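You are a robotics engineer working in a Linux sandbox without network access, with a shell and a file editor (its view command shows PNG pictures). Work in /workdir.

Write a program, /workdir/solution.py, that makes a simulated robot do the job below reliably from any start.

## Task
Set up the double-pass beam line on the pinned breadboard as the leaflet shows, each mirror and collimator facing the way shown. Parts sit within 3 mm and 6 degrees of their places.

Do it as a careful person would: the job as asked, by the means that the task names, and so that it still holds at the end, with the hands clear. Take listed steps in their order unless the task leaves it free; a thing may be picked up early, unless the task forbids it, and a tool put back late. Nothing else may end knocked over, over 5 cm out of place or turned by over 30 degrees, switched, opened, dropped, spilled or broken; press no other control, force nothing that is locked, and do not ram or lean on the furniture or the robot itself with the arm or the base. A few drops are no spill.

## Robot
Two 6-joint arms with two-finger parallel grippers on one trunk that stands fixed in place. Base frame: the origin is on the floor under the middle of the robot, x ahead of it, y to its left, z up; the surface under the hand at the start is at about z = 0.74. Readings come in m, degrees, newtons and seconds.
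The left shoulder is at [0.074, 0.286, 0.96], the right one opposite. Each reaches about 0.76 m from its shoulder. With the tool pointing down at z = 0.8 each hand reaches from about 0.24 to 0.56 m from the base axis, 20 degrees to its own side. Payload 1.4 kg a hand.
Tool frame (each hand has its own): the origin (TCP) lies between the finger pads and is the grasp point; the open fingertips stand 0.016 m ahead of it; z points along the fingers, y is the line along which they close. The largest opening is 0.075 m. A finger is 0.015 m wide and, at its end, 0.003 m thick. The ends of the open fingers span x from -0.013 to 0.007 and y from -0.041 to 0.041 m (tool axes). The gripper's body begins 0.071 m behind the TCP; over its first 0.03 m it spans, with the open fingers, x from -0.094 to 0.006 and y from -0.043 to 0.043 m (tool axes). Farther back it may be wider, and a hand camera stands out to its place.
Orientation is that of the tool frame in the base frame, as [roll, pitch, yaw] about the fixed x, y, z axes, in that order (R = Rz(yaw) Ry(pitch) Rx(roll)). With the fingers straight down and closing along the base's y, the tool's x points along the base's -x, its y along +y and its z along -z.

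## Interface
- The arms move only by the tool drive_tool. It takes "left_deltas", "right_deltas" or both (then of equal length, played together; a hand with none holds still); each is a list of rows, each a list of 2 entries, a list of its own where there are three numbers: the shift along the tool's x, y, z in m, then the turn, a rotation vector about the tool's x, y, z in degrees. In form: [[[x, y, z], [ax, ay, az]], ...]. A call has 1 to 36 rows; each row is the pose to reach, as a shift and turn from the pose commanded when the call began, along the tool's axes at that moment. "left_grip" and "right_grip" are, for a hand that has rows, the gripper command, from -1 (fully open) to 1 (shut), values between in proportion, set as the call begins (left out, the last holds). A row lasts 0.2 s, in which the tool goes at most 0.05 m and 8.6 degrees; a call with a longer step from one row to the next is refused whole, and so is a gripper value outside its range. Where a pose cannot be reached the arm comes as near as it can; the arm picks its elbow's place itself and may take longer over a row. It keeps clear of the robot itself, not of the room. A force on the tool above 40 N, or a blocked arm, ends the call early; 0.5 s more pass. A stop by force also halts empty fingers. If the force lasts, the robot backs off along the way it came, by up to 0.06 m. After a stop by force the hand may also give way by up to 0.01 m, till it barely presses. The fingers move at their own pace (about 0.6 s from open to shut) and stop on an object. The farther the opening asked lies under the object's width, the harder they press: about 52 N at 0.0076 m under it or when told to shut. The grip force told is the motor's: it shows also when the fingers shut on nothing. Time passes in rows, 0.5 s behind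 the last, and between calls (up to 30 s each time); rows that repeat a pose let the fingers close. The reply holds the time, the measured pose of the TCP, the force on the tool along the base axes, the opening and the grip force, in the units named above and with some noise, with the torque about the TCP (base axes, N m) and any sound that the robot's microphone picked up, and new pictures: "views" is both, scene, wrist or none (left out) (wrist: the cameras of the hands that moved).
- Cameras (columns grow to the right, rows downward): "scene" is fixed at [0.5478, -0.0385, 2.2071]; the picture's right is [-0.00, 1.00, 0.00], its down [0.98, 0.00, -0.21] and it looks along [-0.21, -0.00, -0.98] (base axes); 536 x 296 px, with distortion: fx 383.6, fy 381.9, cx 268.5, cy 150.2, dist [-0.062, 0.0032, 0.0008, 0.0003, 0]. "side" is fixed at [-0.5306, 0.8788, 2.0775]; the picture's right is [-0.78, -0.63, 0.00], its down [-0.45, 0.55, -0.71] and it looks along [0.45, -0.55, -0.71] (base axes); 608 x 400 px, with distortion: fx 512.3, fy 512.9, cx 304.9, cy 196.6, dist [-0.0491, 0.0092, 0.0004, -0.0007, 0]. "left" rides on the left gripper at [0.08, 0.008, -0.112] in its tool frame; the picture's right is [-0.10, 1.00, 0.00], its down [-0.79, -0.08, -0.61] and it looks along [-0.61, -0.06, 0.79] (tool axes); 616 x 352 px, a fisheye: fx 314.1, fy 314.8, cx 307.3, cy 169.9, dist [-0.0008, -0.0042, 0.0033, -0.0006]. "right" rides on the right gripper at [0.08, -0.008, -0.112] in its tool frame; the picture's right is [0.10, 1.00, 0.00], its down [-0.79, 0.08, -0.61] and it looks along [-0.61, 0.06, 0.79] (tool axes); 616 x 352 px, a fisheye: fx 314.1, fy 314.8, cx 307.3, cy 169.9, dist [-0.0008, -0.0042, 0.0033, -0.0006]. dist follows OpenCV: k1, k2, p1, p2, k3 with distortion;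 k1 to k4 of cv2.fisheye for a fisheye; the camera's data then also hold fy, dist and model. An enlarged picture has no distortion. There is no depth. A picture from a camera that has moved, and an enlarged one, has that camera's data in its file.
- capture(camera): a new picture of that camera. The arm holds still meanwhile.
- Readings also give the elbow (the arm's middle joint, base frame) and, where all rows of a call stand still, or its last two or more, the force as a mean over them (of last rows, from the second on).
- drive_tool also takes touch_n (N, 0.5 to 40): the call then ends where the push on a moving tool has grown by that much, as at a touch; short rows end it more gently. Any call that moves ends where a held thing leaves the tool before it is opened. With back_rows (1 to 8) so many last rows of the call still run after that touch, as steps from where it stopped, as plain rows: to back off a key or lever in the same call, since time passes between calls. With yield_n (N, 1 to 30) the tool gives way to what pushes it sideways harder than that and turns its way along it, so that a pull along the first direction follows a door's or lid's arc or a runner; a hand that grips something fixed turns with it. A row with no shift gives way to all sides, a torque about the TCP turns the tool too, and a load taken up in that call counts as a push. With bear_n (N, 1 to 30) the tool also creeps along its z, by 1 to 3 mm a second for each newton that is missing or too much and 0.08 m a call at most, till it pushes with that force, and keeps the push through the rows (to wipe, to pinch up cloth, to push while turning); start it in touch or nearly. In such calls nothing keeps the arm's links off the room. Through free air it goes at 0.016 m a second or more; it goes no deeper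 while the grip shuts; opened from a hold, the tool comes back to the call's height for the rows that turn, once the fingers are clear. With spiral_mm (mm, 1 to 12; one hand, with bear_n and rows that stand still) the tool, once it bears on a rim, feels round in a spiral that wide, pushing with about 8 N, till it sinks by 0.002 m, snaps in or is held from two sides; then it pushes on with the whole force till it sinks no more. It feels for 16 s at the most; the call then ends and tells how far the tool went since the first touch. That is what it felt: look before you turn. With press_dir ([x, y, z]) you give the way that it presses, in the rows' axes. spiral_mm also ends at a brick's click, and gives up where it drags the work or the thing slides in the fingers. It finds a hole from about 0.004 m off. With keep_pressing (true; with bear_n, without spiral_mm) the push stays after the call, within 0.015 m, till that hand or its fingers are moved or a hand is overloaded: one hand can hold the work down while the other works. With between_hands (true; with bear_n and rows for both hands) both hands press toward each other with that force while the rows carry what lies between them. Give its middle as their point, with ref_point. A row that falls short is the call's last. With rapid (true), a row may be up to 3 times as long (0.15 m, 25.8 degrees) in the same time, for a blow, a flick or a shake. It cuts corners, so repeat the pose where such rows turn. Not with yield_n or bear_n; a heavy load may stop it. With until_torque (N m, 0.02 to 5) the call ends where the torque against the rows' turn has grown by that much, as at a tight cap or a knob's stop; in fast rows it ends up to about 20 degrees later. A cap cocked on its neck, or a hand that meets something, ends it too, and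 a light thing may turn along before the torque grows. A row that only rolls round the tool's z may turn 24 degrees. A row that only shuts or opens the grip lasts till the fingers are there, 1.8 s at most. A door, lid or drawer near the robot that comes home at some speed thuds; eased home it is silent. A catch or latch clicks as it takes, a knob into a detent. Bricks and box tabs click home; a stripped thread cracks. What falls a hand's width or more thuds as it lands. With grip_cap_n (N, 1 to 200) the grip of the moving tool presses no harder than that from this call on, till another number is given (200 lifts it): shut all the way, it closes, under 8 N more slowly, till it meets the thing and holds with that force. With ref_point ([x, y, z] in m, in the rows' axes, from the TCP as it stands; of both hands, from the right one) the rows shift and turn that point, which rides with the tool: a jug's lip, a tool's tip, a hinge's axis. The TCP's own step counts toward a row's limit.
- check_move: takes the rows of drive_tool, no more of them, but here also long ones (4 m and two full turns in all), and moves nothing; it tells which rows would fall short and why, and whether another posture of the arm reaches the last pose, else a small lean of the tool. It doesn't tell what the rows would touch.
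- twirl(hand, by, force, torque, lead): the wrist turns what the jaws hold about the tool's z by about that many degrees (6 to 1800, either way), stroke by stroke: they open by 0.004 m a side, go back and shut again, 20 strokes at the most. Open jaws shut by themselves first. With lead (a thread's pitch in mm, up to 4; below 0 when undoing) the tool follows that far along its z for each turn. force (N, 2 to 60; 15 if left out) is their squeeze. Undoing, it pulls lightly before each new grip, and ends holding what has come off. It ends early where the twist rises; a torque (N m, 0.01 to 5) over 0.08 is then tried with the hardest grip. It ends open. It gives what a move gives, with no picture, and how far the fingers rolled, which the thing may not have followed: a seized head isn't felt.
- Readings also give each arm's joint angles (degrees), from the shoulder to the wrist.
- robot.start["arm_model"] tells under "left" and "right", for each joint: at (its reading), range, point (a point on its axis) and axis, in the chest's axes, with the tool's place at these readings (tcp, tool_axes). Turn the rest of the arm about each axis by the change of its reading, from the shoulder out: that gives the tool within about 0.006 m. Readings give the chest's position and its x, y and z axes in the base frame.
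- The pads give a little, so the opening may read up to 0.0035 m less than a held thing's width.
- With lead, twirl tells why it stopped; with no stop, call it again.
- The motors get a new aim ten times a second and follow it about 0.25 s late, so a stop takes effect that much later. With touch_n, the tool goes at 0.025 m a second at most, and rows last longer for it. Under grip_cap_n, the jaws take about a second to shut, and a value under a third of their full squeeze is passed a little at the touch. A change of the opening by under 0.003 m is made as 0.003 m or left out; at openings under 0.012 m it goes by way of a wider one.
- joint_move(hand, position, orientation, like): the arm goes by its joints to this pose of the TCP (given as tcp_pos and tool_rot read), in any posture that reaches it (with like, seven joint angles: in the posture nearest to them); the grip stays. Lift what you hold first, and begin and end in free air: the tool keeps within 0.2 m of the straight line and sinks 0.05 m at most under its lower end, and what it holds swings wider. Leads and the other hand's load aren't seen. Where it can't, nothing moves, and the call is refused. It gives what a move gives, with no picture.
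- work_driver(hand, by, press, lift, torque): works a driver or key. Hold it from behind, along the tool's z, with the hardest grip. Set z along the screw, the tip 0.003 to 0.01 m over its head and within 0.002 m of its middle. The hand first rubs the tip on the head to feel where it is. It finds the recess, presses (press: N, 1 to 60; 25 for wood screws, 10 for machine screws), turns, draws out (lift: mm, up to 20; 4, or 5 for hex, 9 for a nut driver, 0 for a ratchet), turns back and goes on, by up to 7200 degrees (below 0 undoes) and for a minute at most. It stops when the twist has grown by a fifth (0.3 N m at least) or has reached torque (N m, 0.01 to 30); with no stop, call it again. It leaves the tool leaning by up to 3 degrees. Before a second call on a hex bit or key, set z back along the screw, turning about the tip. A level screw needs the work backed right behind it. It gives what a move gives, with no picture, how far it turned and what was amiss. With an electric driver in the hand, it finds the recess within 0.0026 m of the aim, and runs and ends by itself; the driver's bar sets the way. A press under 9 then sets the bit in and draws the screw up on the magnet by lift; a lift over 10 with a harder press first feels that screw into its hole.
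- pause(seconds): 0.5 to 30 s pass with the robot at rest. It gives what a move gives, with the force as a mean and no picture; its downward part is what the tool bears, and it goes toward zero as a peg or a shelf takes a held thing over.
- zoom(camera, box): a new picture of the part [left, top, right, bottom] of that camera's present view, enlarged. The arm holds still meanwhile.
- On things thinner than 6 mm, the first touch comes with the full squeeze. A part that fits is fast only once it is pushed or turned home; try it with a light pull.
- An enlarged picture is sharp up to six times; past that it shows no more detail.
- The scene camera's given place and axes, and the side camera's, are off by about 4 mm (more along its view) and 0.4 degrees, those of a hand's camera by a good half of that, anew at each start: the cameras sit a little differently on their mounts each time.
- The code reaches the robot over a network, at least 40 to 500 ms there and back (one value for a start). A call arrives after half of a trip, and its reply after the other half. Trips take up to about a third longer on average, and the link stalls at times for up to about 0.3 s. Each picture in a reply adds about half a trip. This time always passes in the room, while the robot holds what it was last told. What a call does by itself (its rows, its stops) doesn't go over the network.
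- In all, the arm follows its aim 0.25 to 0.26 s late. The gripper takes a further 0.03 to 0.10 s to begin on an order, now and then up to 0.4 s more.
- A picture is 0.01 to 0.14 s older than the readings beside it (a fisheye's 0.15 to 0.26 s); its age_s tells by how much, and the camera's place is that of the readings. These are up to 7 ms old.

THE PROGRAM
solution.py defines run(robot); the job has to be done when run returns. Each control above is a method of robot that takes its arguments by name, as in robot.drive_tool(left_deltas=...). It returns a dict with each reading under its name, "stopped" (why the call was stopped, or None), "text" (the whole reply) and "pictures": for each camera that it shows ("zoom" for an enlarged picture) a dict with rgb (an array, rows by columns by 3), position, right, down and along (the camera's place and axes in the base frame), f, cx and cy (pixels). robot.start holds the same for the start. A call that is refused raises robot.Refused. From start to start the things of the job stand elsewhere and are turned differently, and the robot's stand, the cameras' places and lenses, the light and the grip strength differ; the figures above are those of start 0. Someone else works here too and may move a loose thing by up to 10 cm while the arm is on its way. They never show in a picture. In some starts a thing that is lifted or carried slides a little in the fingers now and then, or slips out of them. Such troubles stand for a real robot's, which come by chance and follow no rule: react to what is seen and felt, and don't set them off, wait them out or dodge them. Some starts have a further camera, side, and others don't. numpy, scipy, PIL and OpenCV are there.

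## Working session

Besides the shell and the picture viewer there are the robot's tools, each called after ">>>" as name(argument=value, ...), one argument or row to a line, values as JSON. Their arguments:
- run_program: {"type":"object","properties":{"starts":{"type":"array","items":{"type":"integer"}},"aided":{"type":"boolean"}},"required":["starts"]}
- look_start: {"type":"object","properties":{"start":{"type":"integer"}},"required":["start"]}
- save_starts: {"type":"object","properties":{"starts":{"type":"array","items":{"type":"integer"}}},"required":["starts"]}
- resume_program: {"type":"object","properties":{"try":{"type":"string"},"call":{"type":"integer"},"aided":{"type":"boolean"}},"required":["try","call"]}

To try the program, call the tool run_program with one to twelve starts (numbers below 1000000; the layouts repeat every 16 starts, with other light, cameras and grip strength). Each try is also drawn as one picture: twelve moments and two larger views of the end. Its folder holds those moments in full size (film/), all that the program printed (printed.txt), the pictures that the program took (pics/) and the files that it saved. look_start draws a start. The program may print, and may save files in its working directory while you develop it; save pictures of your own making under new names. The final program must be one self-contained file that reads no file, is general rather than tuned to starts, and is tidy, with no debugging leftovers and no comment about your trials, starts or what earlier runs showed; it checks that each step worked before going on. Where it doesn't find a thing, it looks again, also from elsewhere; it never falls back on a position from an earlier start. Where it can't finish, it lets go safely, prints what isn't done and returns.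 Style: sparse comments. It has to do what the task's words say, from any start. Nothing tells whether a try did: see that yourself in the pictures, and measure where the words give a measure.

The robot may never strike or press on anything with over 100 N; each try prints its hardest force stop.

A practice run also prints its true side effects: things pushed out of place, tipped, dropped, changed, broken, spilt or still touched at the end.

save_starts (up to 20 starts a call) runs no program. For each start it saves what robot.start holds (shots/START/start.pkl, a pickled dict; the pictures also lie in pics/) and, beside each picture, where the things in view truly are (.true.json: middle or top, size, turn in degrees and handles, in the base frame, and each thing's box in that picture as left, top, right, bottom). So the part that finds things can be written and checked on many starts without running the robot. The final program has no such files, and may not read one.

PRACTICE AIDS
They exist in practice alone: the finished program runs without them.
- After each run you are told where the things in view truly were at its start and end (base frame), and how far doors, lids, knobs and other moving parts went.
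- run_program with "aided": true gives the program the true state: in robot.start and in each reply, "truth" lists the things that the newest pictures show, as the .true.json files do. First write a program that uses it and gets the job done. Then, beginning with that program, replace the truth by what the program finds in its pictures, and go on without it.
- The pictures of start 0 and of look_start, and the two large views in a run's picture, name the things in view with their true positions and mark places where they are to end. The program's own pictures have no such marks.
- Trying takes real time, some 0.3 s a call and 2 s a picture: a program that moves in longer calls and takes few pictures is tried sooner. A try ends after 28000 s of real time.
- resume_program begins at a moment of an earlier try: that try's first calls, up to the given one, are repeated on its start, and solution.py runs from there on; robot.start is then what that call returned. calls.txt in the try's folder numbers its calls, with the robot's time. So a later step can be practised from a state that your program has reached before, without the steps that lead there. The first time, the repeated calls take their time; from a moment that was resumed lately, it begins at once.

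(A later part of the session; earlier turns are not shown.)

```bash
cd /workdir && cat src/p5*.py src/p6*.py
```

```text
# ---------------------------------------------------------------- planning

CRUISE, HOPELESS = 75.0, 20.0
NOTHING = np.zeros((0, 3))
BOWS = sorted((np.array([0, -a, b, c, 0, 0]) for a in (0, 3, 7, 12, 20, 30) for b in (-12, -5, 0, 8, 20)
               for c in (-10, 0, 12)), key=norm)
ORDER = [range(len(FAR_ROW)), range(len(FAR_ROW), PINNED), range(PINNED, len(STATIONS))]


class Carry(namedtuple('Carry', 'cost arm part grasp width goal station skew', defaults=(None, 0))):
    """With a skew, the fingers come down askew and turn the part as they close."""

    @property
    def target(self):
        return turned(self.part.T, self.skew) @ self.grasp


class Bench:
    """What is known to stand where, and which moves that leaves free."""

    def __init__(self, arms):
        self.arms, self.parts, self.rack, self.mistakes = arms, [], {}, []
        self.leaflet = (leaflet_stand(600), shift(150, 0, TABLE))

    def seated(self, station):
        return next((part for part in self.parts if part.station == station), None)

    def undone(self):
        return [station for k, station in enumerate(STATIONS) if not self.seated(k)]

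    def add(self, part, least):
        """Notes a part if it was seen clearly enough, and more clearly than one too many of its kind."""
        if part.score < least or any(part.name == other.name and norm(part.middle - other.middle) < 12
                                     and part.score < other.score + 0.1 for other in self.mistakes):
            return False
        if part.name not in self.missing():
            rival = min((other for other in self.parts if other.name == part.name), key=lambda other: other.score)
            if rival.score > part.score or rival.station is not None:
                return False
            self.parts.remove(rival)
        self.parts.append(part)
        self.note_slot(part)
        return True

    def note_slot(self, part):
        if part.with_slot and not on_board(part.middle):
            self.rack[part.name] = shift(*part.T[:2, 3], RACK_FLOOR) @ turn('z', 90)

    def missing(self):
        names = [name for name, _ in STATIONS]
        for part in self.parts:
            names.remove(part.name)
        return sorted(set(names))

    def stances(self, name, point, tipped):
        """How a part may stand or lie near a point."""
        kind, level = KINDS[name], shift(z=2 if on_board(point, 5) else TABLE)
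        if name in HOLDER_OF:
            poses = [shift(z=8 if on_board(point) else RACK_FLOOR) @ turn('z', -90)]
        else:
            poses = list(level @ turn('z', np.arange(0, 180 if kind.twofold else 360, 12)))
        if tipped:
            poses += [T for rest in kind.rests for T in level @ turn('z', np.arange(0, 360, 12)) @ rest]
        return poses

    def bodies(self, *skipped):
        return [(part.kind.body, part.T) for part in self.parts if part not in skipped] + [
            (RACK_POSTS, T) for T in self.rack.values()]

    def covers(self, *skipped):
        return [(body, T, 1.5) for body, T in self.bodies(*skipped)]

    def gap(self, arm, angles, points):
        """How far points of the tool stay from the furniture and the robot's trunk at these joint angles."""
        P, (stand, where) = apply_each(arm.tool(angles), points), self.leaflet
        gaps = [FIXTURES.distance(P), stand.distance(apply(inv(where), P)) - 5,
                TRUNK.distance(apply_each(forward(arm.side, angles), points))]
        return np.min(gaps, 0).min(-1)

    def hover(self, T, load=NOTHING):
        """How far to rise from a tool pose before moving sideways."""
        return max(CRUISE - apply(T, np.vstack([hand_points(40), load]))[:, 2].min(), 20)

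    def spare(self, arm, part, where, grasp, width, skew=0, slack=0):
        """How much wider than the part the hand can open at a grasp; 0 if it does not fit there."""
        T = turned(where, skew) @ grasp
        q, room = arm.solve(T)
        top = arm.above(q, self.hover(T) + 15)
        if min(room, arm.room(top)) < 3 - slack:
            return 0
        others = [apply(at, body.skin) for body, at in self.bodies(part) if norm(at[:3, 3] - T[:3, 3]) < 220]
        clouds = [(apply(inv(T), np.vstack(others + [NOTHING])), 3.5), (apply(inv(T) @ where, part.kind.body.skin), 1.5)]
        down = -300 * T[2, :3]
        for spare in (32, 24) if skew else (16, 12, 8):
            opening = round(width + spare)
            hand = hand_bodies(opening) + [(CAMERA, np.eye(4))]
            if self.gap(arm, np.array([q, top]), hand_points(opening)).min() > 0.5 - slack and not any(
                    body.blocks(P - at[:3, 3], P - at[:3, 3] + down, margin - slack).any()
                    for body, at in hand for P, margin in clouds):
                return spare
        return 0

    def tightness(self, *args):
        spare = self.spare(*args)
        return max(16 - spare, 0) ** 2 / 80 if spare else np.inf

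    def strain(self, arm, poses):
        """A cost for working at tool poses; infinite out of reach."""
        q, room = arm.solve(poses)
        lean, outward = np.arcsin(-poses[..., 2, 0]) / RAD, 180 - q[..., 1:4].sum(-1)
        cost = ((lean - 10) / 40) ** 2 + 3 * np.maximum(1 - room / 28, 0) ** 2 + np.maximum(outward - 40, 0) / 8
        return np.where((room > 6) & (poses[..., 2, 2] < -0.45), cost, np.inf)

    def usable(self, part, places, skew=0):
        """For each arm, the costs of all grasps at the best of these places."""
        grasps, widths, _ = part.grasps
        costs = {}
        for arm in self.arms:
            cost = np.array([self.strain(arm, turned(where, skew) @ grasps) for where in places])
            for i, k in np.argwhere(np.isfinite(cost)):
                cost[i, k] += self.tightness(arm, part, places[i], grasps[k], widths[k], skew)
            costs[arm] = cost.min(0)
        return costs

    def direct(self, part, station):
        """The best carry straight to the station, or None."""
        grasps, widths, prices = part.grasps
        best = None
        for arm, goal in product(self.arms, self.goals(station)):
            costs = prices + 0.5 * self.strain(arm, part.T @ grasps) + self.strain(arm, goal @ grasps)
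            for k in np.argsort(costs)[:20]:
                cost, limit = costs[k] + part.dislike(arm, grasps[k]), best.cost if best else np.inf
                for where in (part.T, goal):
                    if cost < limit:
                        cost += self.tightness(arm, part, where, grasps[k], widths[k])
                if cost < limit:
                    best = Carry(cost, arm, part, grasps[k], widths[k], goal, station)
        return best

    def free_spots(self, part):
        """Upright poses on the open bench or, for a frame, in empty slots, with a cost for each."""
        spots = np.array(list(product(range(-200, 131, 15), range(-310, 341, 15), [TABLE])), float)
        gap = np.minimum(np.maximum(abs(spots[:, 0]) - 79, abs(spots[:, 1]) - 194),
                         self.leaflet[0].distance(apply(inv(self.leaflet[1]), spots)) - 30)
        for body, T in self.bodies(part):
            gap = np.minimum(gap, norm((spots - apply(T, body.centre))[:, :2]) - (45 if body is RACK_POSTS else 25))
        order = np.argsort(-gap)
        spots = thin_out(np.c_[spots, gap][order][gap[order] > 42] * (1, 1, 0, 1e-3), 55)
        found = [(shift(x, y, TABLE) @ R, max(65 - gap * 1e3, 0) / 40) for x, y, _, gap in spots
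                 for R in turn('z', np.arange(0, 180 if part.kind.twofold else 360, 22.5))]
        if part.name in HOLDER_OF:
            frames = [other.T[:3, 3] for other in self.parts if other.name in HOLDER_OF]
            found = [(T, cost + 5) for T, cost in found] + [
                (T @ turn('z', yaw), 0) for _, T in self.slots() for yaw in (0, 180)
                if norm(np.array(frames) - T[:3, 3]).min() > 15]
        return np.reshape([T for T, _ in found], (-1, 4, 4)), np.array([cost for _, cost in found])

    def slots(self):
        """What can take a frame, and where the frame then stands."""
        return [(part, part.T @ shift(z=8)) for part in self.parts if part.name == 'holder' and part.station is not None]

    def onward(self, part, station, spots):
        """For upright spots: lower bounds of the cost of carrying on to the station, and a function for the true one."""
        upright = Part(part.name, np.eye(4))
        grasps, widths, prices = upright.grasps
        self.parts.remove(part)
        ways = [(costs[k] + prices[k] + self.strain(arm, spots @ grasps[k]), arm, k)
                for arm, costs in self.usable(upright, self.goals(station)).items() for k in np.flatnonzero(costs < HOPELESS)]
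        self.parts.append(part)

        def true_cost(i):
            best = HOPELESS
            for costs, arm, k in sorted(ways, key=lambda way: way[0][i]):
                if costs[i] < best:
                    best = min(best, costs[i] + self.tightness(arm, part, spots[i], grasps[k], widths[k]))
            return best

        return np.min([np.full(len(spots), HOPELESS)] + [costs for costs, *_ in ways], 0), true_cost

    def detour(self, part, station):
        """The first of two or more carries, to a spot from which the station is easier; or None."""
        spots, crowding = self.free_spots(part)
        bounds, true_cost = self.onward(part, station, spots)
        way = norm(spots[:, :2, 3] - part.T[:2, 3]) + norm(spots[:, :2, 3] - STATIONS[station][1][:2, 3])
        grasps, widths, prices = part.grasps
        for skews in ((0,), (15, -15), (30, -30)):
            picks = [(costs[k] + prices[k], arm, k, skew) for skew in skews
                     for arm, costs in self.usable(part, [part.T], skew).items() for k in np.flatnonzero(costs < HOPELESS)]
            if not picks or not len(spots):
                continue
            totals = np.array([0.5 * (cost + self.strain(arm, spots @ grasps[k])) + part.dislike(arm, grasps[k])
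                               for cost, arm, k, _ in picks]) + bounds + crowding + way / 600
            checked = set()
            while np.isfinite(totals.min()) and len(checked) < 1500:
                n, i = np.unravel_index(totals.argmin(), totals.shape)
                _, arm, k, skew = picks[n]
                if i not in checked:
                    totals[:, i] += true_cost(i) - bounds[i]
                    checked.add(i)
                elif (n, i) not in checked:
                    totals[n, i] += self.tightness(arm, part, spots[i], grasps[k], widths[k])
                    checked.add((n, i))
                else:
                    return Carry(totals[n, i], arm, part, grasps[k], widths[k], spots[i], None, skew)

    def walled_in(self, part):
        """Whether the part would be hard to get at with the board filled."""
        ghosts = [Part(*STATIONS[k]) for k in range(PINNED) if not self.seated(k)]
        self.parts += ghosts
        costs = self.usable(part, [part.T])
        del self.parts[len(self.parts) - len(ghosts):]
        return min(cost.min(initial=np.inf) for cost in costs.values()) > 3

    def next_carry(self):
        """Parts behind the board come forward first; then the far row, the near row and the frames go on."""
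        loose = [part for part in self.parts if part.station is None and part.carries < 10]
        wanted = [[(part, k) for k in group for part in loose if part.name == STATIONS[k][0] and not self.seated(k)
                   and (k < PINNED or self.seated(HOLDER_OF[part.name]))] for group in ORDER]
        for part, station in dict(wanted[0] + wanted[1]).items():
            if part.middle[0] > 60 and not part.carries and self.walled_in(part):
                if carry := self.detour(part, station):
                    return carry
        for pairs in wanted:
            carries = [self.direct(*pair) for pair in pairs]
            best = min(filter(None, carries), key=lambda carry: carry.cost, default=None)
            if pairs and pairs is wanted[-1]:
                hardest = max(range(len(pairs)), key=lambda k: carries[k].cost if carries[k] else np.inf)
                best = carries[hardest] or self.detour(*pairs[hardest]) or best
            if best and best.cost > 4 and best.station is not None:
                other = self.detour(best.part, best.station)
                return other if other and other.cost + 1 < best.cost else best
            if best := best or next(filter(None, (self.detour(*pair) for pair in pairs)), None):
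                return best

    def goals(self, station):
        name, T = STATIONS[station]
        return [T, T @ turn('z', 180)] if KINDS[name].twofold else [T]
# ---------------------------------------------------------------- the job

class Job:
    def __init__(self, robot):
        self.arms = [Arm(robot, name, shift(-500, 0, -752)) for name in ('right', 'left')]
        self.overhead, self.bench = Overhead(robot, self.arms), Bench(self.arms)
        self.active = None

    @staticmethod
    def rest_angles(arm):
        return backward(arm.side, shift(160, 570 * arm.side, 1000) @ tool_down(70 * arm.side))[0]

    def find_board(self):
        for arm in self.arms:
            arm.jump(self.rest_angles(arm))
        first = self.overhead.stand
        for guess in board_guesses(self.overhead.look((0, 0, 0), 950), 220):
            self.overhead.stand = inv(guess) @ first
            fit = fit_board(self.overhead.look((0, 0, 0), 320), spread(15, 15, 7, 0.4, 0.4, 3))
            if fit:
                self.overhead.stand = inv(fit.T) @ self.overhead.stand
                board = inv(self.overhead.stand)
                for arm in self.arms:
                    arm.stand = inv(shift(*board[:2, 3], 752) @ turn('z', heading(board)))
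                return fit
        raise Trouble('the breadboard was not found')

    def find_leaflet(self):
        for look in (lambda: self.look_at((200, 0, 60), 440, 350), lambda: self.overhead.look((220, 0, 60), 560)):
            if (view := look()) and (T := locate_leaflet(view)) is not None:
                self.bench.leaflet = (leaflet_stand(215), T)
                return
            self.park()

    def search(self, view, closer, fallen):
        """Adds the missing parts that show in a view, taking a closer look at each candidate."""
        bench = self.bench
        clutter = Clutter(view, bench.covers() + [(*bench.leaflet, 0)])
        while (point := clutter.spot(0.12 if fallen else 0.25)) is not None:
            doubtful = [part for part in bench.parts if part.score < 0.58 and not fallen]
            stances = {name: bench.stances(name, point, fallen) for name in bench.missing() + [p.name for p in doubtful]}
            if not stances:
                return
            found = recognise(closer(point), point, stances, bench.covers()) if fallen or not on_board(point) else []
            if found and bench.add(Part(found[0].name, found[0].T, found[0].score), 0.5 if fallen else 0.44):
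                clutter.explain(bench.covers())
            else:
                clutter.dismiss(point)

    def survey(self, near=(0, 0, 0)):
        """Looks for all parts whose place is not known: from above, then with the hands' cameras."""
        def nearest_first(xs, ys):
            return sorted(product(xs, ys, [0]), key=lambda point: norm(np.subtract(point, near)))

        self.park()
        for fallen, tile in product((False, True), nearest_first((-130, 130), (-240, 20, 280))):
            if self.bench.missing() or not fallen:
                self.search(self.overhead.look(tile, 460), lambda point: self.overhead.look(point, 190), fallen)
        for spot in nearest_first((-180, -60, 60, 170), range(-290, 351, 128)):
            if self.bench.missing() and (view := self.look_at(spot, 330, 280)):
                self.search(view, lambda point: view, True)

    def look_at(self, point, distance, size, yaw=0):
        """A picture of a point from whichever hand gets there, or None."""
        arms = self.arms[::-1] if point[1] > 0 else self.arms
        for further, arm, lean, more in product((0, 60, 120), arms, (0, 15, -15, 30, 45), (0, -30, 30)):
            q = self.viewpoint(arm, point, distance + further, yaw + more, lean)
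            if q is not None:
                self.travel(arm, q, opening=0)
                return arm.look(size, point)

    def travel(self, arm, q, opening=None):
        """Goes to these joint angles, in a bow if the hand or its load would not stay clear otherwise."""
        if self.active not in (None, arm):
            self.park()
        self.active = arm
        points = np.vstack([hand_points(round(max(arm.opening, opening or 0))), arm.load.points if arm.load else NOTHING])
        path = np.array([arm.q] + arm.line(arm.q, q))
        swell = np.sin(np.pi * np.linspace(0, 1, len(path))) ** 2

        def margins(way):
            return np.c_[apply_each(arm.tool(way), points)[..., 2].min(1), self.bench.gap(arm, way, points), arm.room(way)]

        extra = min(len(path), 20) * swell[:, None] * (1, 0.5, 0)
        needed = np.minimum(margins(path[[0, -1]]).min(0), (CRUISE, 20, 10)) - 3 + extra
        best = None
        for bow in BOWS:
            way = path + swell[:, None] * bow
            lack = (needed - margins(way)).max()
            if not best or lack < best[0]:
                best = (lack, way)
            if lack <= 0:
                break
        arm.follow(best[1][1:], opening)

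    def park(self):
        if self.active:
            self.travel(self.active, self.rest_angles(self.active))
        self.active = None

    def viewpoint(self, arm, target, distance, yaw, lean, roll=0):
        """Joint angles from which the target shows just ahead of the fingers, or None."""
        T = tool_down(yaw, lean, roll)
        ray = (T @ arm.eye)[:3, :3] @ unit(np.array([0, -0.25, 1]))
        T[:3, 3] = np.asarray(target) - distance * ray - (T @ arm.eye)[:3, 3]
        q, room = arm.solve(T)
        clear = apply(T, hand_points(0))[:, 2].min() > CRUISE + 20 and self.bench.gap(arm, q[None], hand_points(0))[0] > 20
        return q if clear and room > 20 else None

    def sight_board(self, arm, view):
        """Fits the board, calibrates the arm with it and corrects the view."""
        fit = fit_board(view, arm.board_doubt(), self.bench.covers())
        if fit:
            arm.learn(inv(view.camera) @ fit.T, fit.cov)
            view.move(inv(fit.T))
        return fit

    def calibrate(self, arm):
        """Looks at the board from many postures, first from afar."""
        rng = np.random.default_rng(0)
        options = []
        for _ in range(600):
            target = (rng.uniform(-20, 20), rng.uniform(-130, 130), 0)
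            distance, yaw = rng.uniform(230, 370), rng.uniform(-100, 100)
            q = self.viewpoint(arm, target, distance, yaw, rng.uniform(-20, 35), rng.uniform(-20, 20))
            if q is not None:
                options.append((q, distance - 2 * abs(yaw)))
        options = np.array([q for q, ease in sorted(options, key=lambda o: -o[1])])
        chosen = [0]
        for _ in range(24):
            self.travel(arm, options[chosen[-1]], opening=0)
            self.sight_board(arm, arm.look(280))
            if len(arm.sightings) >= 12:
                return
            gaps = norm((options[:, None] - options[chosen]) * (1.5, 1.5, 1, 1, 1.5, 0.6)).min(1)
            chosen.append(int(gaps[:max(len(options) * len(chosen) // 4, 1)].argmax()))
        raise Trouble(f'the {arm.name} arm does not see the breadboard well enough')
```

```bash
cd /workdir && cat src/p7*.py
```

```text
    def overlook(self, arm, q, point):
        """Joint angles above these from which a point shows well."""
        best = None
        for nod in range(0, 40, 3):
            look = q + (0, 0, 0, nod, 0, 0)
            look = arm.above(look, self.bench.hover(arm.tool(look)))
            if nod and (arm.room(look) < 6 or self.bench.gap(arm, look[None], hand_points(60))[0] < 5):
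                break
            best, seen = look, apply(inv(arm.tool(look) @ arm.eye), point)
            if -seen[1] < 0.3 * seen[2]:
                break
        return best

    def sight(self, view, part, slack, with_slot=None):
        """The best sighting of a part near its known pose, whichever way it faces."""
        def attempt(T, *sigmas):
            return Sighting(view, part.name, T, level_doubt(T, slack, slack, *sigmas, 2 * slack), slack, covers, with_slot)

        covers = [c for c in self.bench.covers(part) if not with_slot or norm((c[1] - part.T)[:2, 3]) > 10]
        ways = [part] if part.kind.twofold else [part, Part(part.name, part.T @ turn('z', 180))]
        return max((likelier(attempt(way.settled, 0.6, 0.2, 0.2), attempt(way.T, 3, 2, 2)) for way in ways),
                   key=lambda sighting: sighting.score + sighting.facing)

    def locate(self, arm, part):
        """Looks at a loose part and tells how far it is from where it was thought. If not there, it is struck off."""
        bench, view = self.bench, arm.look(280, part.middle)
        best = self.sight(view, part, 4, part.with_slot)
        if best.score < 0.6:
            names = {other.name for other in bench.parts if other.station is None} | set(bench.missing())
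            stances = {name: bench.stances(name, part.middle, name == part.name) for name in sorted(names)}
            for found in recognise(view, part.middle, stances, bench.covers(part))[:1]:
                best = likelier(best, found)
        if best.score < 0.45 or best.name != part.name:
            bench.parts.remove(part)
            bench.mistakes.append(part)
            bench.add(Part(best.name, best.T, best.score), 0.55)
            raise Trouble(f'the {part.name} is not where it was seen')
        change = untwist(inv(part.T) @ best.T)
        part.T, part.score = best.T, max(best.score, part.score)
        bench.note_slot(part)
        return max(norm(change[:3]), norm(change[3:]))

    def approach(self, carry):
        """Poises the open fingers just over the part and tells how far; None if the carry no longer suits it."""
        arm, part, bench = carry.arm, carry.part, self.bench
        spare = bench.spare(arm, part, part.T, carry.grasp, carry.width, carry.skew)
        self.travel(arm, self.overlook(arm, arm.solve(carry.target)[0], part.middle), carry.width + spare)
        arm.jump(arm.command)
        for look in range(4):
            change = self.locate(arm, part)
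            if change > 12 or bench.spare(arm, part, part.T, carry.grasp, carry.width, carry.skew, 1.5) < spare:
                return None
            top = max(apply(part.T, part.kind.body.corners)[:, 2].max() + 5, 48)
            over = top - apply(carry.target, hand_points(round(arm.opening)))[:, 2].min()
            if look and change < 3.5:
                return over
            if look:
                arm.rise(bench.hover(arm.tool()))
            arm.lower(arm.above(arm.solve(carry.target)[0], over), bench.hover(carry.target) - over)

    def pick(self, carry):
        """Takes the part up; False if the carry has to be planned anew."""
        arm, part = carry.arm, carry.part
        if (over := self.approach(carry)) is None:
            self.lift(arm)
            return False
        opening, spot = arm.opening, carry.target[:3, 3]
        there = arm.home_in((0, 0, 0), spot + (0, 0, over), (0.5, 0.4, 0.4))
        if there:
            arm.reach((0, 0, 0), spot)
        if not there or not arm.home_in((0, 0, 0), spot, (0.2, 0.3, 0.3)):
            raise Trouble(f'the fingers did not get round the {part.name}')
        arm.grip(0)
        if not arm.holds(carry.width):
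            arm.grip(opening)
            raise Trouble(f'the {part.name} was not gripped squarely')
        arm.load = Load(part, inv(arm.tool()) @ turned(part.T, carry.skew), carry.grasp, carry.width)
        self.lift(arm)
        return True

    def lift(self, arm):
        arm.rise(self.bench.hover(arm.tool(), arm.load.points if arm.load else NOTHING))

    def sight_load(self, arm):
        """Sees how the load sits in the fingers, and returns the view."""
        load, part, tool = arm.load, arm.load.part, arm.tool()
        if not arm.holds(load.width):
            raise Trouble(f'the {part.name} has slipped')
        # A frame shows only its edge between the fingers, and its tilt cannot be told from that.
        thin = part.name in HOLDER_OF
        view, covers = arm.look(280, apply(tool @ load.hold, (0, 0, 10)), 0 if thin else 1.5), self.bench.covers(part)
        doubt = level_doubt(load.anchor, 0.7, 0.7, 0.7, 0.5, 0.25, 0.4)
        best = firm = Sighting(view, part.name, tool @ load.anchor, doubt, 3, covers)
        moved = norm(apply(inv(tool @ load.anchor), firm.T[:3, 3])) > 2.2
        if not thin and (moved or firm.score < load.score - 0.1):
            doubt = level_doubt(load.hold, 5, 1.5, 5, 1.5, 8, 1.5)
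            for x, z, angle in sorted(product((0, -6, 6), (0, -5, 5, 10), (0, -12, 12, -25, 25)), key=norm):
                start = tool @ shift(x, 0, z) @ turn('y', angle) @ load.hold
                best = likelier(best, Sighting(view, part.name, start, doubt, 3, covers), 0.05)
                if best.score > load.score - 0.04:
                    break
        if best.score > 0.45:
            load.hold, load.score = inv(tool) @ best.T, max(best.score, 0.6)
            if moved or best is not firm:
                load.anchor = load.hold
        part.T = tool @ load.hold
        return view

    def sight_goal(self, arm, goal):
        """Looks at the load and the board; tells by what the arm's pose has to be corrected."""
        part, view = arm.load.part, self.sight_load(arm)
        self.sight_board(arm, view)
        correction = view.camera @ inv(arm.tool() @ arm.eye)
        for holder, slot in self.bench.slots():
            if norm(slot[:3, 3] - goal[:3, 3]) < 5:
                doubt = level_doubt(holder.T, 0.6, 0.6, 0.1, 0.1, 0.1, 1)
                sighting = Sighting(view, holder.name, holder.T, doubt, 1.5, self.bench.covers(holder))
                if sighting.score > 0.45:
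                    correction = holder.T @ inv(sighting.T) @ correction
        part.T = correction @ arm.tool() @ arm.load.hold
        return correction

    def spare(self, arm, goal):
        load = arm.load
        return self.bench.spare(arm, load.part, goal, inv(load.hold), load.width, 0, 2.5)

    def seat(self, arm, goal):
        """Lines the load up just over the pins or the slot, and lets it down until it is home."""
        load, bench = arm.load, self.bench
        entry = POST_HEIGHT if load.part.name in HOLDER_OF else PIN_HEIGHT
        # The camera judges least well along its view, so further tries vary the aim that way.
        along = unit((goal @ inv(load.hold))[:3, 0] * (1, 1, 0))
        variations, correction = [0, 0, 1.2, -1.2, 2.2, -2.2], np.eye(4)
        for attempt in range(9):
            wanted = shift(*(variations[0] * along + (0, 0, entry))) @ goal
            q = arm.swung(arm.solve(inv(correction) @ wanted @ inv(load.hold))[0], 6, load.foot)
            arm.lower(q, bench.hover(arm.tool(q), load.points), load.foot)
            for look in range(4):
                correction = self.sight_goal(arm, goal)
                aim = inv(correction) @ wanted
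                there = arm.steer(arm.q, load.foot, aim[:3, 3])
                askew = untwist(inv(aim) @ arm.tool(there) @ load.hold)[3:]
                if max(norm(askew[:2]) / 2.5, abs(askew[2]) / 1.5) > 1 + attempt / 6:
                    break
                if look and (abs(there - arm.q)[3:5] < 0.2 + 0.03 * look).all():
                    if self.press(arm, goal, aim[:3, 3], entry):
                        return
                    variations.append(variations.pop(0))
                    break
                arm.home_in(load.foot, aim[:3, 3], (0.35, 0.12, 0.14), 6)
            self.lift(arm)
            if not self.spare(arm, goal):
                break
        raise Trouble(f'the {load.part.name} did not go home')

    def press(self, arm, goal, mouth, entry):
        """Swings the load into the mouth by the shoulder alone, then shakes it home."""
        def depth():
            return mouth[2] - apply(arm.tool(), foot)[2]

        foot = arm.load.foot
        arm.glide(np.linspace(arm.q, arm.swung(arm.q, depth() - 7, foot), 13)[1:])
        for _ in range(3):
            if (before := depth()) > entry - 1:
                break
            arm.shake(foot, mouth - (0, 0, entry if before > 6 else before), 6)
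            if depth() < max(before + 2, 4):
                break
        arm.send([arm.eased()] * 2)
        self.sight_goal(arm, goal)
        off = untwist(inv(goal) @ arm.load.part.T)
        return norm(off[:2]) < 3 and off[2] < entry / 2 and norm(off[3:]) < 6

    def put(self, arm, goal):
        """Carries the load over and sets it down."""
        load, bench = arm.load, self.bench
        T = goal @ inv(load.hold)
        self.travel(arm, arm.above(arm.solve(T)[0], bench.hover(T, load.points)))
        self.sight_load(arm)
        if not self.spare(arm, goal):
            raise Trouble(f'the {load.part.name} has shifted too much in the fingers')
        if on_board(goal[:3, 3]):
            self.seat(arm, goal)
        else:
            self.set_down(arm, goal)
        self.let_go(arm, goal)

    def set_down(self, arm, goal):
        T = shift(z=-3) @ goal @ inv(arm.load.hold)
        arm.lower(arm.solve(T)[0], self.bench.hover(T, arm.load.points), arm.load.foot)

    def let_go(self, arm, goal):
        arm.grip(arm.load.width + np.clip(self.spare(arm, goal), 8, 12))
        arm.load.part.T, arm.load = goal, None
        self.lift(arm)

    def put_aside(self, arm):
        """Sets the load down on a free spot, upright if the hand can do that."""
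        load, bench = arm.load, self.bench
        upright, crowding = bench.free_spots(load.part)
        for rest in load.part.kind.rests:
            spots = upright @ rest
            costs = crowding + bench.strain(arm, spots @ inv(load.hold)) + norm(spots[:, :3, 3] - arm.tool()[:3, 3]) / 600
            for k in np.argsort(costs)[:150]:
                if np.isfinite(costs[k]) and self.spare(arm, spots[k]):
                    return self.put(arm, spots[k])
        self.travel(arm, arm.above(arm.solve(load.source @ inv(load.hold))[0], CRUISE))
        self.set_down(arm, load.source)
        self.let_go(arm, load.source)

    def recover(self, arm):
        """Gets the hand up and empty."""
        if arm.load and not arm.holds(arm.load.width):
            self.bench.parts.remove(arm.load.part)
            arm.load = None
        self.lift(arm)
        if arm.stopped:
            arm.jump(arm.q)
        if arm.load:
            self.put_aside(arm)

    def attempt(self, step, *arguments):
        """Takes a step and tells whether it went through; if not, the hand is brought back to a safe state."""
        for tries in range(5):
            try:
                self.recover(self.active) if tries else step(*arguments)
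                return not tries
            except Trouble as trouble:
                print(trouble)
        raise Trouble(f'the {self.active.name} arm cannot get clear')

    def sight_seat(self, view, part, station):
        """A sighting of a part near its station and, if it sits there, its pose by the plan."""
        sighting = self.sight(view, part, 2)
        goal = min(self.bench.goals(station), key=lambda goal: norm(untwist(inv(goal) @ sighting.T)[3:]))
        if norm(untwist(inv(goal) @ sighting.T)[3:]) < 20:
            seated = Sighting(view, part.name, goal, spread(0.4, 0.4, 0.3, 0.3, 0.3, 0.5), 1.5, self.bench.covers(part))
            sighting = sighting if is_home(sighting.T, goal) else likelier(seated, sighting, 0.1)
        return sighting, goal if is_home(sighting.T, goal) else None

    def judge(self, view, part, station):
        """Notes whether a part sits at its station; False if the view does not show it well."""
        sighting, home = self.sight_seat(view, part, station)
        if sighting.score > 0.45:
            part.T, part.station, part.score = (sighting.T, None, sighting.score) if home is None else (home, station, 1.0)
        return sighting.score > 0.45

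    def confirm(self, part, station, view=None):
        """Checks that a part sits at its station, from further sides if need be."""
        shown = False
        for yaw in (None, 0, -40, 40):
            if yaw is not None or not view:
                view = self.look_at(part.middle, 210, 280, yaw or 0)
            if view:
                self.sight_board(self.active, view)
                shown |= self.judge(view, part, station)
            if shown and (part.station is not None or yaw is not None):
                return
        self.bench.parts.remove(part)

    def perform(self, carry):
        arm, part = carry.arm, carry.part
        if self.pick(carry):
            self.put(arm, carry.goal)
            if carry.station is not None:
                self.travel(arm, self.overlook(arm, arm.above(arm.q, -30), part.middle))
                self.confirm(part, carry.station, arm.look(280, part.middle))

    def inspect(self):
        """Checks once more all parts that have been set."""
        bench = self.bench
        unchecked = [part for station in range(len(STATIONS)) if (part := bench.seated(station))]
        while unchecked:
            first = unchecked.pop(0)
            view = self.look_at(first.middle, 230, 280)
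            self.confirm(first, first.station, view)
            for part in [part for part in unchecked if view and view.shows(apply(part.T, part.kind.body.corners)).all()]:
                sighting, home = self.sight_seat(view, part, part.station)
                if sighting.score > 0.55 and home is not None:
                    unchecked.remove(part)

    def prepare(self):
        self.find_board()
        for arm in self.arms:
            self.calibrate(arm)
        self.find_leaflet()

    def work(self):
        bench = self.bench
        for _ in range(4):
            self.attempt(self.survey)
            for _ in range(45):
                if not (carry := bench.next_carry()):
                    break
                carry.part.carries += 1
                if not self.attempt(self.perform, carry):
                    carry.part.failures.append((carry.arm, carry.grasp))
                if carry.part not in bench.parts:
                    self.attempt(self.survey, carry.part.middle)
            if self.attempt(self.inspect) and not bench.undone():
                return

    def finish(self):
        """Lets go, takes the hands away and tells what is not done."""
        arm = self.active
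        if arm and arm.load:
            with suppress(Trouble):
                lowest = min(apply(arm.tool(), arm.load.points), key=lambda point: point[2])
                arm.rise((0 if on_board(lowest) else TABLE) - lowest[2])
            with suppress(Trouble):
                self.let_go(arm, arm.tool() @ arm.load.hold)
        with suppress(Trouble):
            self.park()
        for name, T in self.bench.undone():
            print(f'not done: the {name} at x {T[0, 3]:.0f}, y {T[1, 3]:.0f} mm on the breadboard')


def run(robot):
    job = Job(robot)
    try:
        job.prepare()
        job.work()
    except Trouble as trouble:
        print(trouble)
    job.finish()
```

```bash
cd /workdir && cat src/p3*.py
```

```text
# ---------------------------------------------------------------- the arms

UPPER_ARM, FOREARM, FOREARM_RISE, WRIST = 264.0, 245.0, 60.0, 74.0
TOOL = pose([[0, 0, 1], [0, 1, 0], [-1, 0, 0]], (166.3, 0, -44))
JOINT_LOW = np.array([-110, -45, 2, -88, 20, -118.0])
JOINT_HIGH = np.array([110, 118, 170, 88, 160, 118.0])
LINK_MASSES = [(1, 1.4, (0, 0, 132)), (2, 1.0, (122, 0, 30)), (3, 0.45, (37, 0, 0)), (4, 0.35, (0, 0, 0)),
               (5, 0.7, (76, 0, -19))]
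FINGERTIP = (0, 0, 16.0)
# Fine moves use the shoulder and two wrist joints alone. Three joints bear the arm's weight.
STEERED, LOADED = np.array([[0, 1, 0, 1, 1, 0], [0, 1, 1, 1, 0, 0]], bool)
# How far the steered joints give under a load, per N and per mm that a degree moves it.
COMPLIANCE = np.array([0, 0.041, 0, 0.18, 0.18, 0])
# Calibration: joint offsets, sag per N m, gear play, the camera's mount, the arm's stand.
CAL_START = np.r_[np.zeros(6), 0, 0.04, 0.1, 0.3, 0.3, 0.3, -0.26, -0.07, -0.05, -0.05, -0.15, -0.1, np.zeros(12)]
CAL_SPREAD = np.r_[[2.5] * 6, 0.01, 0.05, 0.1, 0.3, 0.4, 0.4, [0.1] * 6, 2.5, 2.5, 2.5, 0.25, 0.25, 0.25,
                   40, 40, 8, 0.7, 0.7, 3]


def links(side, q):
    """The frames after each joint, in the robot's frame."""
    q = np.asarray(q, float)
    steps = [shift(60, 300 * side, 960) @ turn('z', -side * q[..., 0]),
             shift(20) @ turn('y', q[..., 1]),
             shift(z=UPPER_ARM) @ turn('y', q[..., 2] - 90),
             shift(FOREARM, 0, FOREARM_RISE) @ turn('y', q[..., 3]),
             shift(WRIST) @ turn('z', side * (q[..., 4] - 90)),
             turn('x', -side * q[..., 5])]
    for k in range(1, 6):
        steps[k] = steps[k - 1] @ steps[k]
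    return steps


def forward(side, q):
    return links(side, q)[5] @ TOOL


def backward(side, T):
    """Joint angles for tool poses, and how much further the arm could stretch."""
    x, z = T[..., :3, 0], T[..., :3, 2]
    w = (T @ inv(TOOL))[..., :3, 3] - (60, 300 * side, 960)
    out = unit(w * (1, 1, 0))
    across = np.cross((0, 0, 1), out)
    sideways = (z * across).sum(-1)
    ahead = unit(z - sideways[..., None] * across)
    w = w - 20 * out - WRIST * ahead
    r, h = (w * out).sum(-1), w[..., 2]
    d, fore = np.hypot(r, h), np.hypot(FOREARM, FOREARM_RISE)
    shoulder = np.pi / 2 - np.arctan2(h, r) - np.arccos(
        np.clip((UPPER_ARM ** 2 + d * d - fore ** 2) / (2 * UPPER_ARM * d), -1, 1))
    elbow = np.arctan2(FOREARM_RISE, FOREARM) + np.arccos(
        np.clip((d * d - UPPER_ARM ** 2 - fore ** 2) / (2 * UPPER_ARM * fore), -1, 1))
    pitch = np.arctan2(-ahead[..., 2], (ahead * out).sum(-1))
    x0 = np.cross(across, ahead)
    q = [-side * np.arctan2(out[..., 1], out[..., 0]), shoulder, elbow, pitch - shoulder - elbow + np.pi / 2,
         np.pi / 2 + side * np.arcsin(np.clip(sideways, -1, 1)),
         -side * np.arctan2((x * np.cross(z, x0)).sum(-1), (x * x0).sum(-1))]
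    return np.stack(q, -1) / RAD, UPPER_ARM + fore - d


def gravity_torque(side, q):
    frames = links(side, q)
    axes = [0 * frames[0][..., :3, 2]] + [F[..., :3, 1] for F in frames[1:4]] + [
        side * frames[4][..., :3, 2], -side * frames[5][..., :3, 0]]
    torque = np.zeros(np.shape(q))
    for k, mass, place in LINK_MASSES:
        centre = (frames[k] @ np.r_[place, 1.0])[..., :3]
        for j in range(1, k + 1):
            lever = (centre - frames[j][..., :3, 3]) / 1000
            torque[..., j] += (axes[j] * np.cross(lever, (0, 0, -9.81 * mass))).sum(-1)
    return torque


def picture_pose(picture):
    u, _, vt = np.linalg.svd(np.array([picture['right'], picture['down'], picture['along']], float).T)
    return pose(u @ vt, np.array(picture['position']) * 1000)


class Arm:
    """One arm, steered joint by joint so that the joints' friction can be allowed for."""

    def __init__(self, robot, name, stand):
        self.robot, self.name, self.stand, self.load = robot, name, stand, None
        self.side = 1 if name == 'left' else -1
        self.cal, self.cal_cov, self.sightings = CAL_START.copy(), np.diag(CAL_SPREAD ** 2), []
        # How far the command must lead a joint that moves up (first row) or down.
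        self.lead = np.array([[0.65, 1.4, 0.8, 1.2, 1.15, 0.9], [-0.65, -2.3, -1.0, -1.1, -1.15, -0.9]])
        self.ways = np.eye(6)[STEERED]
        self.lens = robot.start['pictures'][name]
        self.mount = inv(self.read_pose(robot.start)) @ picture_pose(self.lens)
        self.command, self.stopped, self.blocked = backward(self.side, self.read_pose(robot.start))[0], False, False
        self.take(robot.start)

    def read_pose(self, reply):
        R = Rotation.from_euler('xyz', reply[self.name + '_tool_rot'], degrees=True).as_matrix()
        return pose(R, np.array(reply[self.name + '_tcp_pos']) * 1000)

    def take(self, reply):
        """Notes a reply; the joint angles and the tool's pose, both rounded, refine each other."""
        self.opening, self.angles = reply[self.name + '_width'] * 1000, reply[self.name + '_joint angles']
        q, steps = np.delete(self.angles, 2), np.vstack([np.zeros(6), 0.01 * np.eye(6)])
        off = untwist(inv(self.read_pose(reply)) @ forward(self.side, q + steps)) * (0.4, 0.4, 0.4, 0.8, 0.8, 0.8)
        J = (off[1:] - off[0]) / 0.01
        self.read = q - np.linalg.solve(J @ J.T + np.eye(6), J @ off[0])
        self.strain = np.tanh((self.command - self.read) / 0.4)

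    @property
    def q(self):
        return self.read + self.cal[12:18] * self.strain

    def tool(self, q=None, cal=None):
        """Where the tool truly is at these joint angles."""
        q, cal = self.q if q is None else q, self.cal if cal is None else cal
        true = q + cal[:6] + cal[6:12] * gravity_torque(self.side, q)
        return twist(cal[24:]) @ self.stand @ forward(self.side, true)

    @property
    def eye(self):
        return self.mount @ twist(self.cal[18:24])

    def solve(self, T):
        """Joint angles that truly bring the tool to T, and the room left to the arm's limits."""
        true, stretch = backward(self.side, inv(twist(self.cal[24:]) @ self.stand) @ T)
        q = true - self.cal[:6]
        for _ in range(2):
            q = true - self.cal[:6] - self.cal[6:12] * gravity_torque(self.side, q)
        return q, np.minimum(self.room(q), stretch)

    @staticmethod
    def room(q):
        bend = (q[..., 2] * RAD - np.arctan2(FOREARM_RISE, FOREARM)).clip(0)
        stretch = (UPPER_ARM + np.hypot(FOREARM, FOREARM_RISE)) * (1 - np.cos(bend / 2))
        return np.minimum(stretch, 1.5 * np.minimum(q - JOINT_LOW, JOINT_HIGH - q).min(-1))

    def board_errors(self, cal, sightings):
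        read, strain, seen = (np.array([s[k] for s in sightings]) for k in range(3))
        return untwist(self.tool(read + cal[12:18] * strain, cal) @ self.mount @ twist(cal[18:24]) @ seen)

    def board_slopes(self, sightings):
        errors = self.board_errors(self.cal, sightings)
        steps = np.eye(len(self.cal)) * 1e-3
        return errors, np.stack([self.board_errors(self.cal + s, sightings) - errors for s in steps], -1) / 1e-3

    def board_doubt(self):
        """Covariance of the board's pose as this arm would see it now."""
        J = self.board_slopes([(self.read, self.strain, inv(self.tool() @ self.eye))])[1][0]
        return J @ self.cal_cov @ J.T + J[:, :6] @ J[:, :6].T * 0.15 ** 2

    def learn(self, seen, cov):
        """Calibrates the arm anew with one more sighting of the board (its pose in the camera's frame)."""
        self.sightings.append((self.read, self.strain, seen, cov))
        for _ in range(3):
            errors, J = self.board_slopes(self.sightings)
            noise = np.array([s[3] for s in self.sightings]) + J[..., :6] @ J[..., :6].transpose(0, 2, 1) * 0.05 ** 2
            W = inv(noise + spread(0.2, 0.2, 0.2, 0.03, 0.03, 0.03))
            misfit = np.einsum('ni,nij,nj->n', errors, W, errors)
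            W /= (1 + misfit / max(20, 3 * np.median(misfit)))[:, None, None]
            JW = J.transpose(0, 2, 1) @ W
            self.cal_cov = inv((JW @ J).sum(0) + np.diag(CAL_SPREAD ** -2))
            pull = (JW @ errors[..., None]).sum(0)[:, 0] + (self.cal - CAL_START) / CAL_SPREAD ** 2
            self.cal = self.cal - self.cal_cov @ pull

    def call(self, control, **arguments):
        try:
            reply = getattr(self.robot, control)(**arguments)
        except self.robot.Refused as refusal:
            raise Trouble(f'a move of the {self.name} arm was refused: {refusal}')
        return reply

    def jump(self, q):
        """An absolute move in free air; afterwards the commanded pose is known."""
        T = forward(self.side, q)
        reply = self.call('joint_move', hand=self.name, position=(T[:3, 3] / 1000).tolist(), like=list(self.angles),
                          orientation=Rotation.from_matrix(T[:3, :3]).as_euler('xyz', degrees=True).tolist())
        self.command, self.stopped = np.array(q, float), False
        self.take(reply)

    def rows_needed(self, start, end, length, angle):
        poses = forward(self.side, np.linspace(start, end, 9))
        steps = 8 * untwist(inv(poses[:-1]) @ poses[1:])
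        return int(max(norm(steps[:, :3]).max() / length, norm(steps[:, 3:]).max() / angle)) + 1

    def send(self, commands, opening=None):
        rows = [self.command]
        for q in np.clip(commands, JOINT_LOW + 0.3, JOINT_HIGH - 0.3):
            rows += list(np.linspace(rows[-1], q, self.rows_needed(rows[-1], q, 48, 8.2) + 1)[1:])
        grip = {} if opening is None else {self.name + '_grip': float(np.clip(1 - opening / 37.5, -1, 1))}
        for first in range(1, len(rows), 36):
            batch = np.array(rows[first:first + 36])
            deltas = untwist(inv(forward(self.side, self.command)) @ forward(self.side, batch))
            deltas = [[(d[:3] / 1000).tolist(), d[3:].tolist()] for d in deltas]
            reply = self.call('drive_tool', **{self.name + '_deltas': deltas}, **grip)
            self.command = batch[-1]
            self.take(reply)
            if reply['stopped'] or 'out of reach' in reply['text']:
                self.command, self.stopped = self.read, True
                raise Trouble(f'the {self.name} arm was stopped: {reply["stopped"] or "out of reach"}')

    def follow(self, path, opening=None, gain=0.0):
        """Moves through joint angles, a row each. A joint's command leads it, and slackens at the end.
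        With a gain, the leads are corrected by where the joints came to rest."""
        commands, last, lead, way = [], self.q, self.command - self.q, np.zeros(6)
        for q in path:
            way = np.where(abs(q - last) > 0.004, np.sign(q - last), way)
            new = np.where(way == 0, lead, np.where(way > 0, *self.lead))
            if np.any(new != lead):
                commands.append(last + new)
            commands.append(q + new)
            last, lead = q, new
        slack = np.where(way == 0, lead, np.where(LOADED, self.lead.mean(0), 0.75 * lead))
        self.send(commands + [commands[-1]] * 3 + [last + slack], opening)
        self.blocked = abs(self.q - last).max() > 1.8
        if not self.blocked:
            self.lead -= gain * np.clip(self.q - last, -1, 1) * [way > 0, way < 0]
            self.lead = np.clip(self.lead, [[0.2], [-4]], [[3], [-0.2]])

    def glide(self, path, joints=STEERED, gain=0.0):
        """A fine move. The parked elbow gives a little as the shoulder turns; by how much is learnt."""
        start = self.q
        self.follow(np.where(joints, path, start), gain=gain)
        change = self.q - start
        if gain and abs(change[1]) > 3 and not self.blocked:
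            self.ways[0, 2] += 0.3 * (np.clip(change[2] / change[1], -0.1, 0.1) - self.ways[0, 2])

    def line(self, start, end, pace=1.0):
        """A smooth joint-space path."""
        n = max(self.rows_needed(start, end, 28 * pace, 5 * pace) + 1, 4)
        return list(start + (end - start) * (0.5 - 0.5 * np.cos(np.pi * np.arange(1, n + 1) / n))[:, None])

    def steer(self, q, point, goal, count=3):
        """Joint angles near these that bring a point of the tool to the goal by a fine move."""
        ways = self.ways[:count]
        for _ in range(4):
            here, *moved = apply_each(self.tool(np.vstack([q, q + 0.1 * ways])), np.array([point]))[:, 0]
            q = q + np.linalg.lstsq((moved - here).T / 0.1, goal - here, rcond=0.06)[0] @ ways
        return q

    def above(self, q, height, point=FINGERTIP):
        return self.steer(q, point, apply(self.tool(q), point) + (0, 0, height), 2)

    def swung(self, q, height, point):
        """Joint angles that hold the point higher by the shoulder alone, on an arc."""
        step = 0.5 * self.ways[0]
        return q + step * height / (apply(self.tool(q + step), point)[2] - apply(self.tool(q), point)[2])

    def lower(self, q, height, point=FINGERTIP):
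        """Goes to above these joint angles and brings a point of the tool straight down to its place there."""
        self.follow(self.line(self.q, self.above(q, height, point)), gain=0.25)
        self.reach(point, apply(self.tool(q), point))

    def reach(self, point, goal):
        self.glide(self.line(self.q, self.steer(self.q, point, goal), 0.35), gain=0.5)

    def home_in(self, point, goal, tolerance, height=0):
        """Nudges the steered joints until the point is at the goal, or a swing of that height short of it."""
        for attempt in range(10):
            q = self.swung(self.steer(self.q, point, goal), height, point)
            off = abs(q - self.q) > np.multiply(tolerance, 1 + attempt / 8) @ np.eye(6)[STEERED]
            if not off[STEERED].any() or self.blocked or abs(q - self.q).max() > 4:
                break
            self.glide(self.line(self.q, q), off & STEERED, 0.35)
        return not off[STEERED].any()

    def shake(self, point, goal, force):
        """Takes a point to a goal and pushes it down. The wrist circles meanwhile, which undoes its friction."""
        q = self.steer(self.q, point, goal)
        here, *moved = apply_each(self.tool(np.vstack([q, q + np.eye(6)])), np.array([point]))[:, 0, 2]
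        change = np.where(STEERED, q - self.q, 0) + force * COMPLIANCE * (here - moved)
        start = self.eased()
        start[1], start[5] = self.q[1] + self.lead[0, 1], self.q[5]
        k = np.arange(1, 27)[:, None]
        circles = np.hstack([0 * k] * 3 + [1.8 * np.cos(k * np.pi / 3), 1.8 * np.sin(k * np.pi / 3), 1.5 * np.sin(k * np.pi / 4)])
        self.send(start + change * np.minimum(k / 13, 1) + circles * np.clip(np.minimum(k / 2, (25 - k) / 3), 0, 1))

    def eased(self):
        """A command under which the steered joints rest where they are, pushing on nothing."""
        return np.where(STEERED, self.q + self.lead.mean(0), self.command)

    def rise(self, height):
        self.glide(self.line(self.q, self.above(self.q, height), 0.4))

    def holds(self, width):
        return max(width - 4.5, 1.5) < self.opening < width + 2

    def grip(self, opening):
        self.send([self.command] * 2, opening)

    def look(self, size, point=None, margin=1.5):
        """An enlarged picture, size px wide, round a point or else ahead of the fingers."""
        camera, lens = self.tool() @ self.eye, self.lens
        shape = np.array(lens['rgb'].shape[1::-1])
        centre = np.array([lens['cx'], 0])
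        if point is not None:
            ray = unit(apply(inv(camera), point))
            centre = (lens['cx'], lens['cy']) + lens['f'] * np.arccos(ray[2]) * unit(ray[:2])
        corner = np.clip(centre - size / 2, 0, shape - size).round().astype(int)
        picture = self.robot.zoom(camera=self.name, box=[*corner.tolist(), *(corner + size).tolist()])
        margin += 1.5 * np.sqrt(self.cal_cov[18:21, 18:21].diagonal().max())
        return View(picture['pictures']['zoom'], camera, self.covers(margin)[:3])

    def covers(self, margin):
        T = self.tool()
        limbs = zip(LIMBS, T @ inv(forward(self.side, self.q)) @ np.array(links(self.side, self.q)[1:4]))
        return [(body, T @ at, margin) for body, at in hand_bodies(self.opening) + [(CAMERA, np.eye(4))]] + [
            (body, at, margin) for body, at in limbs]
```

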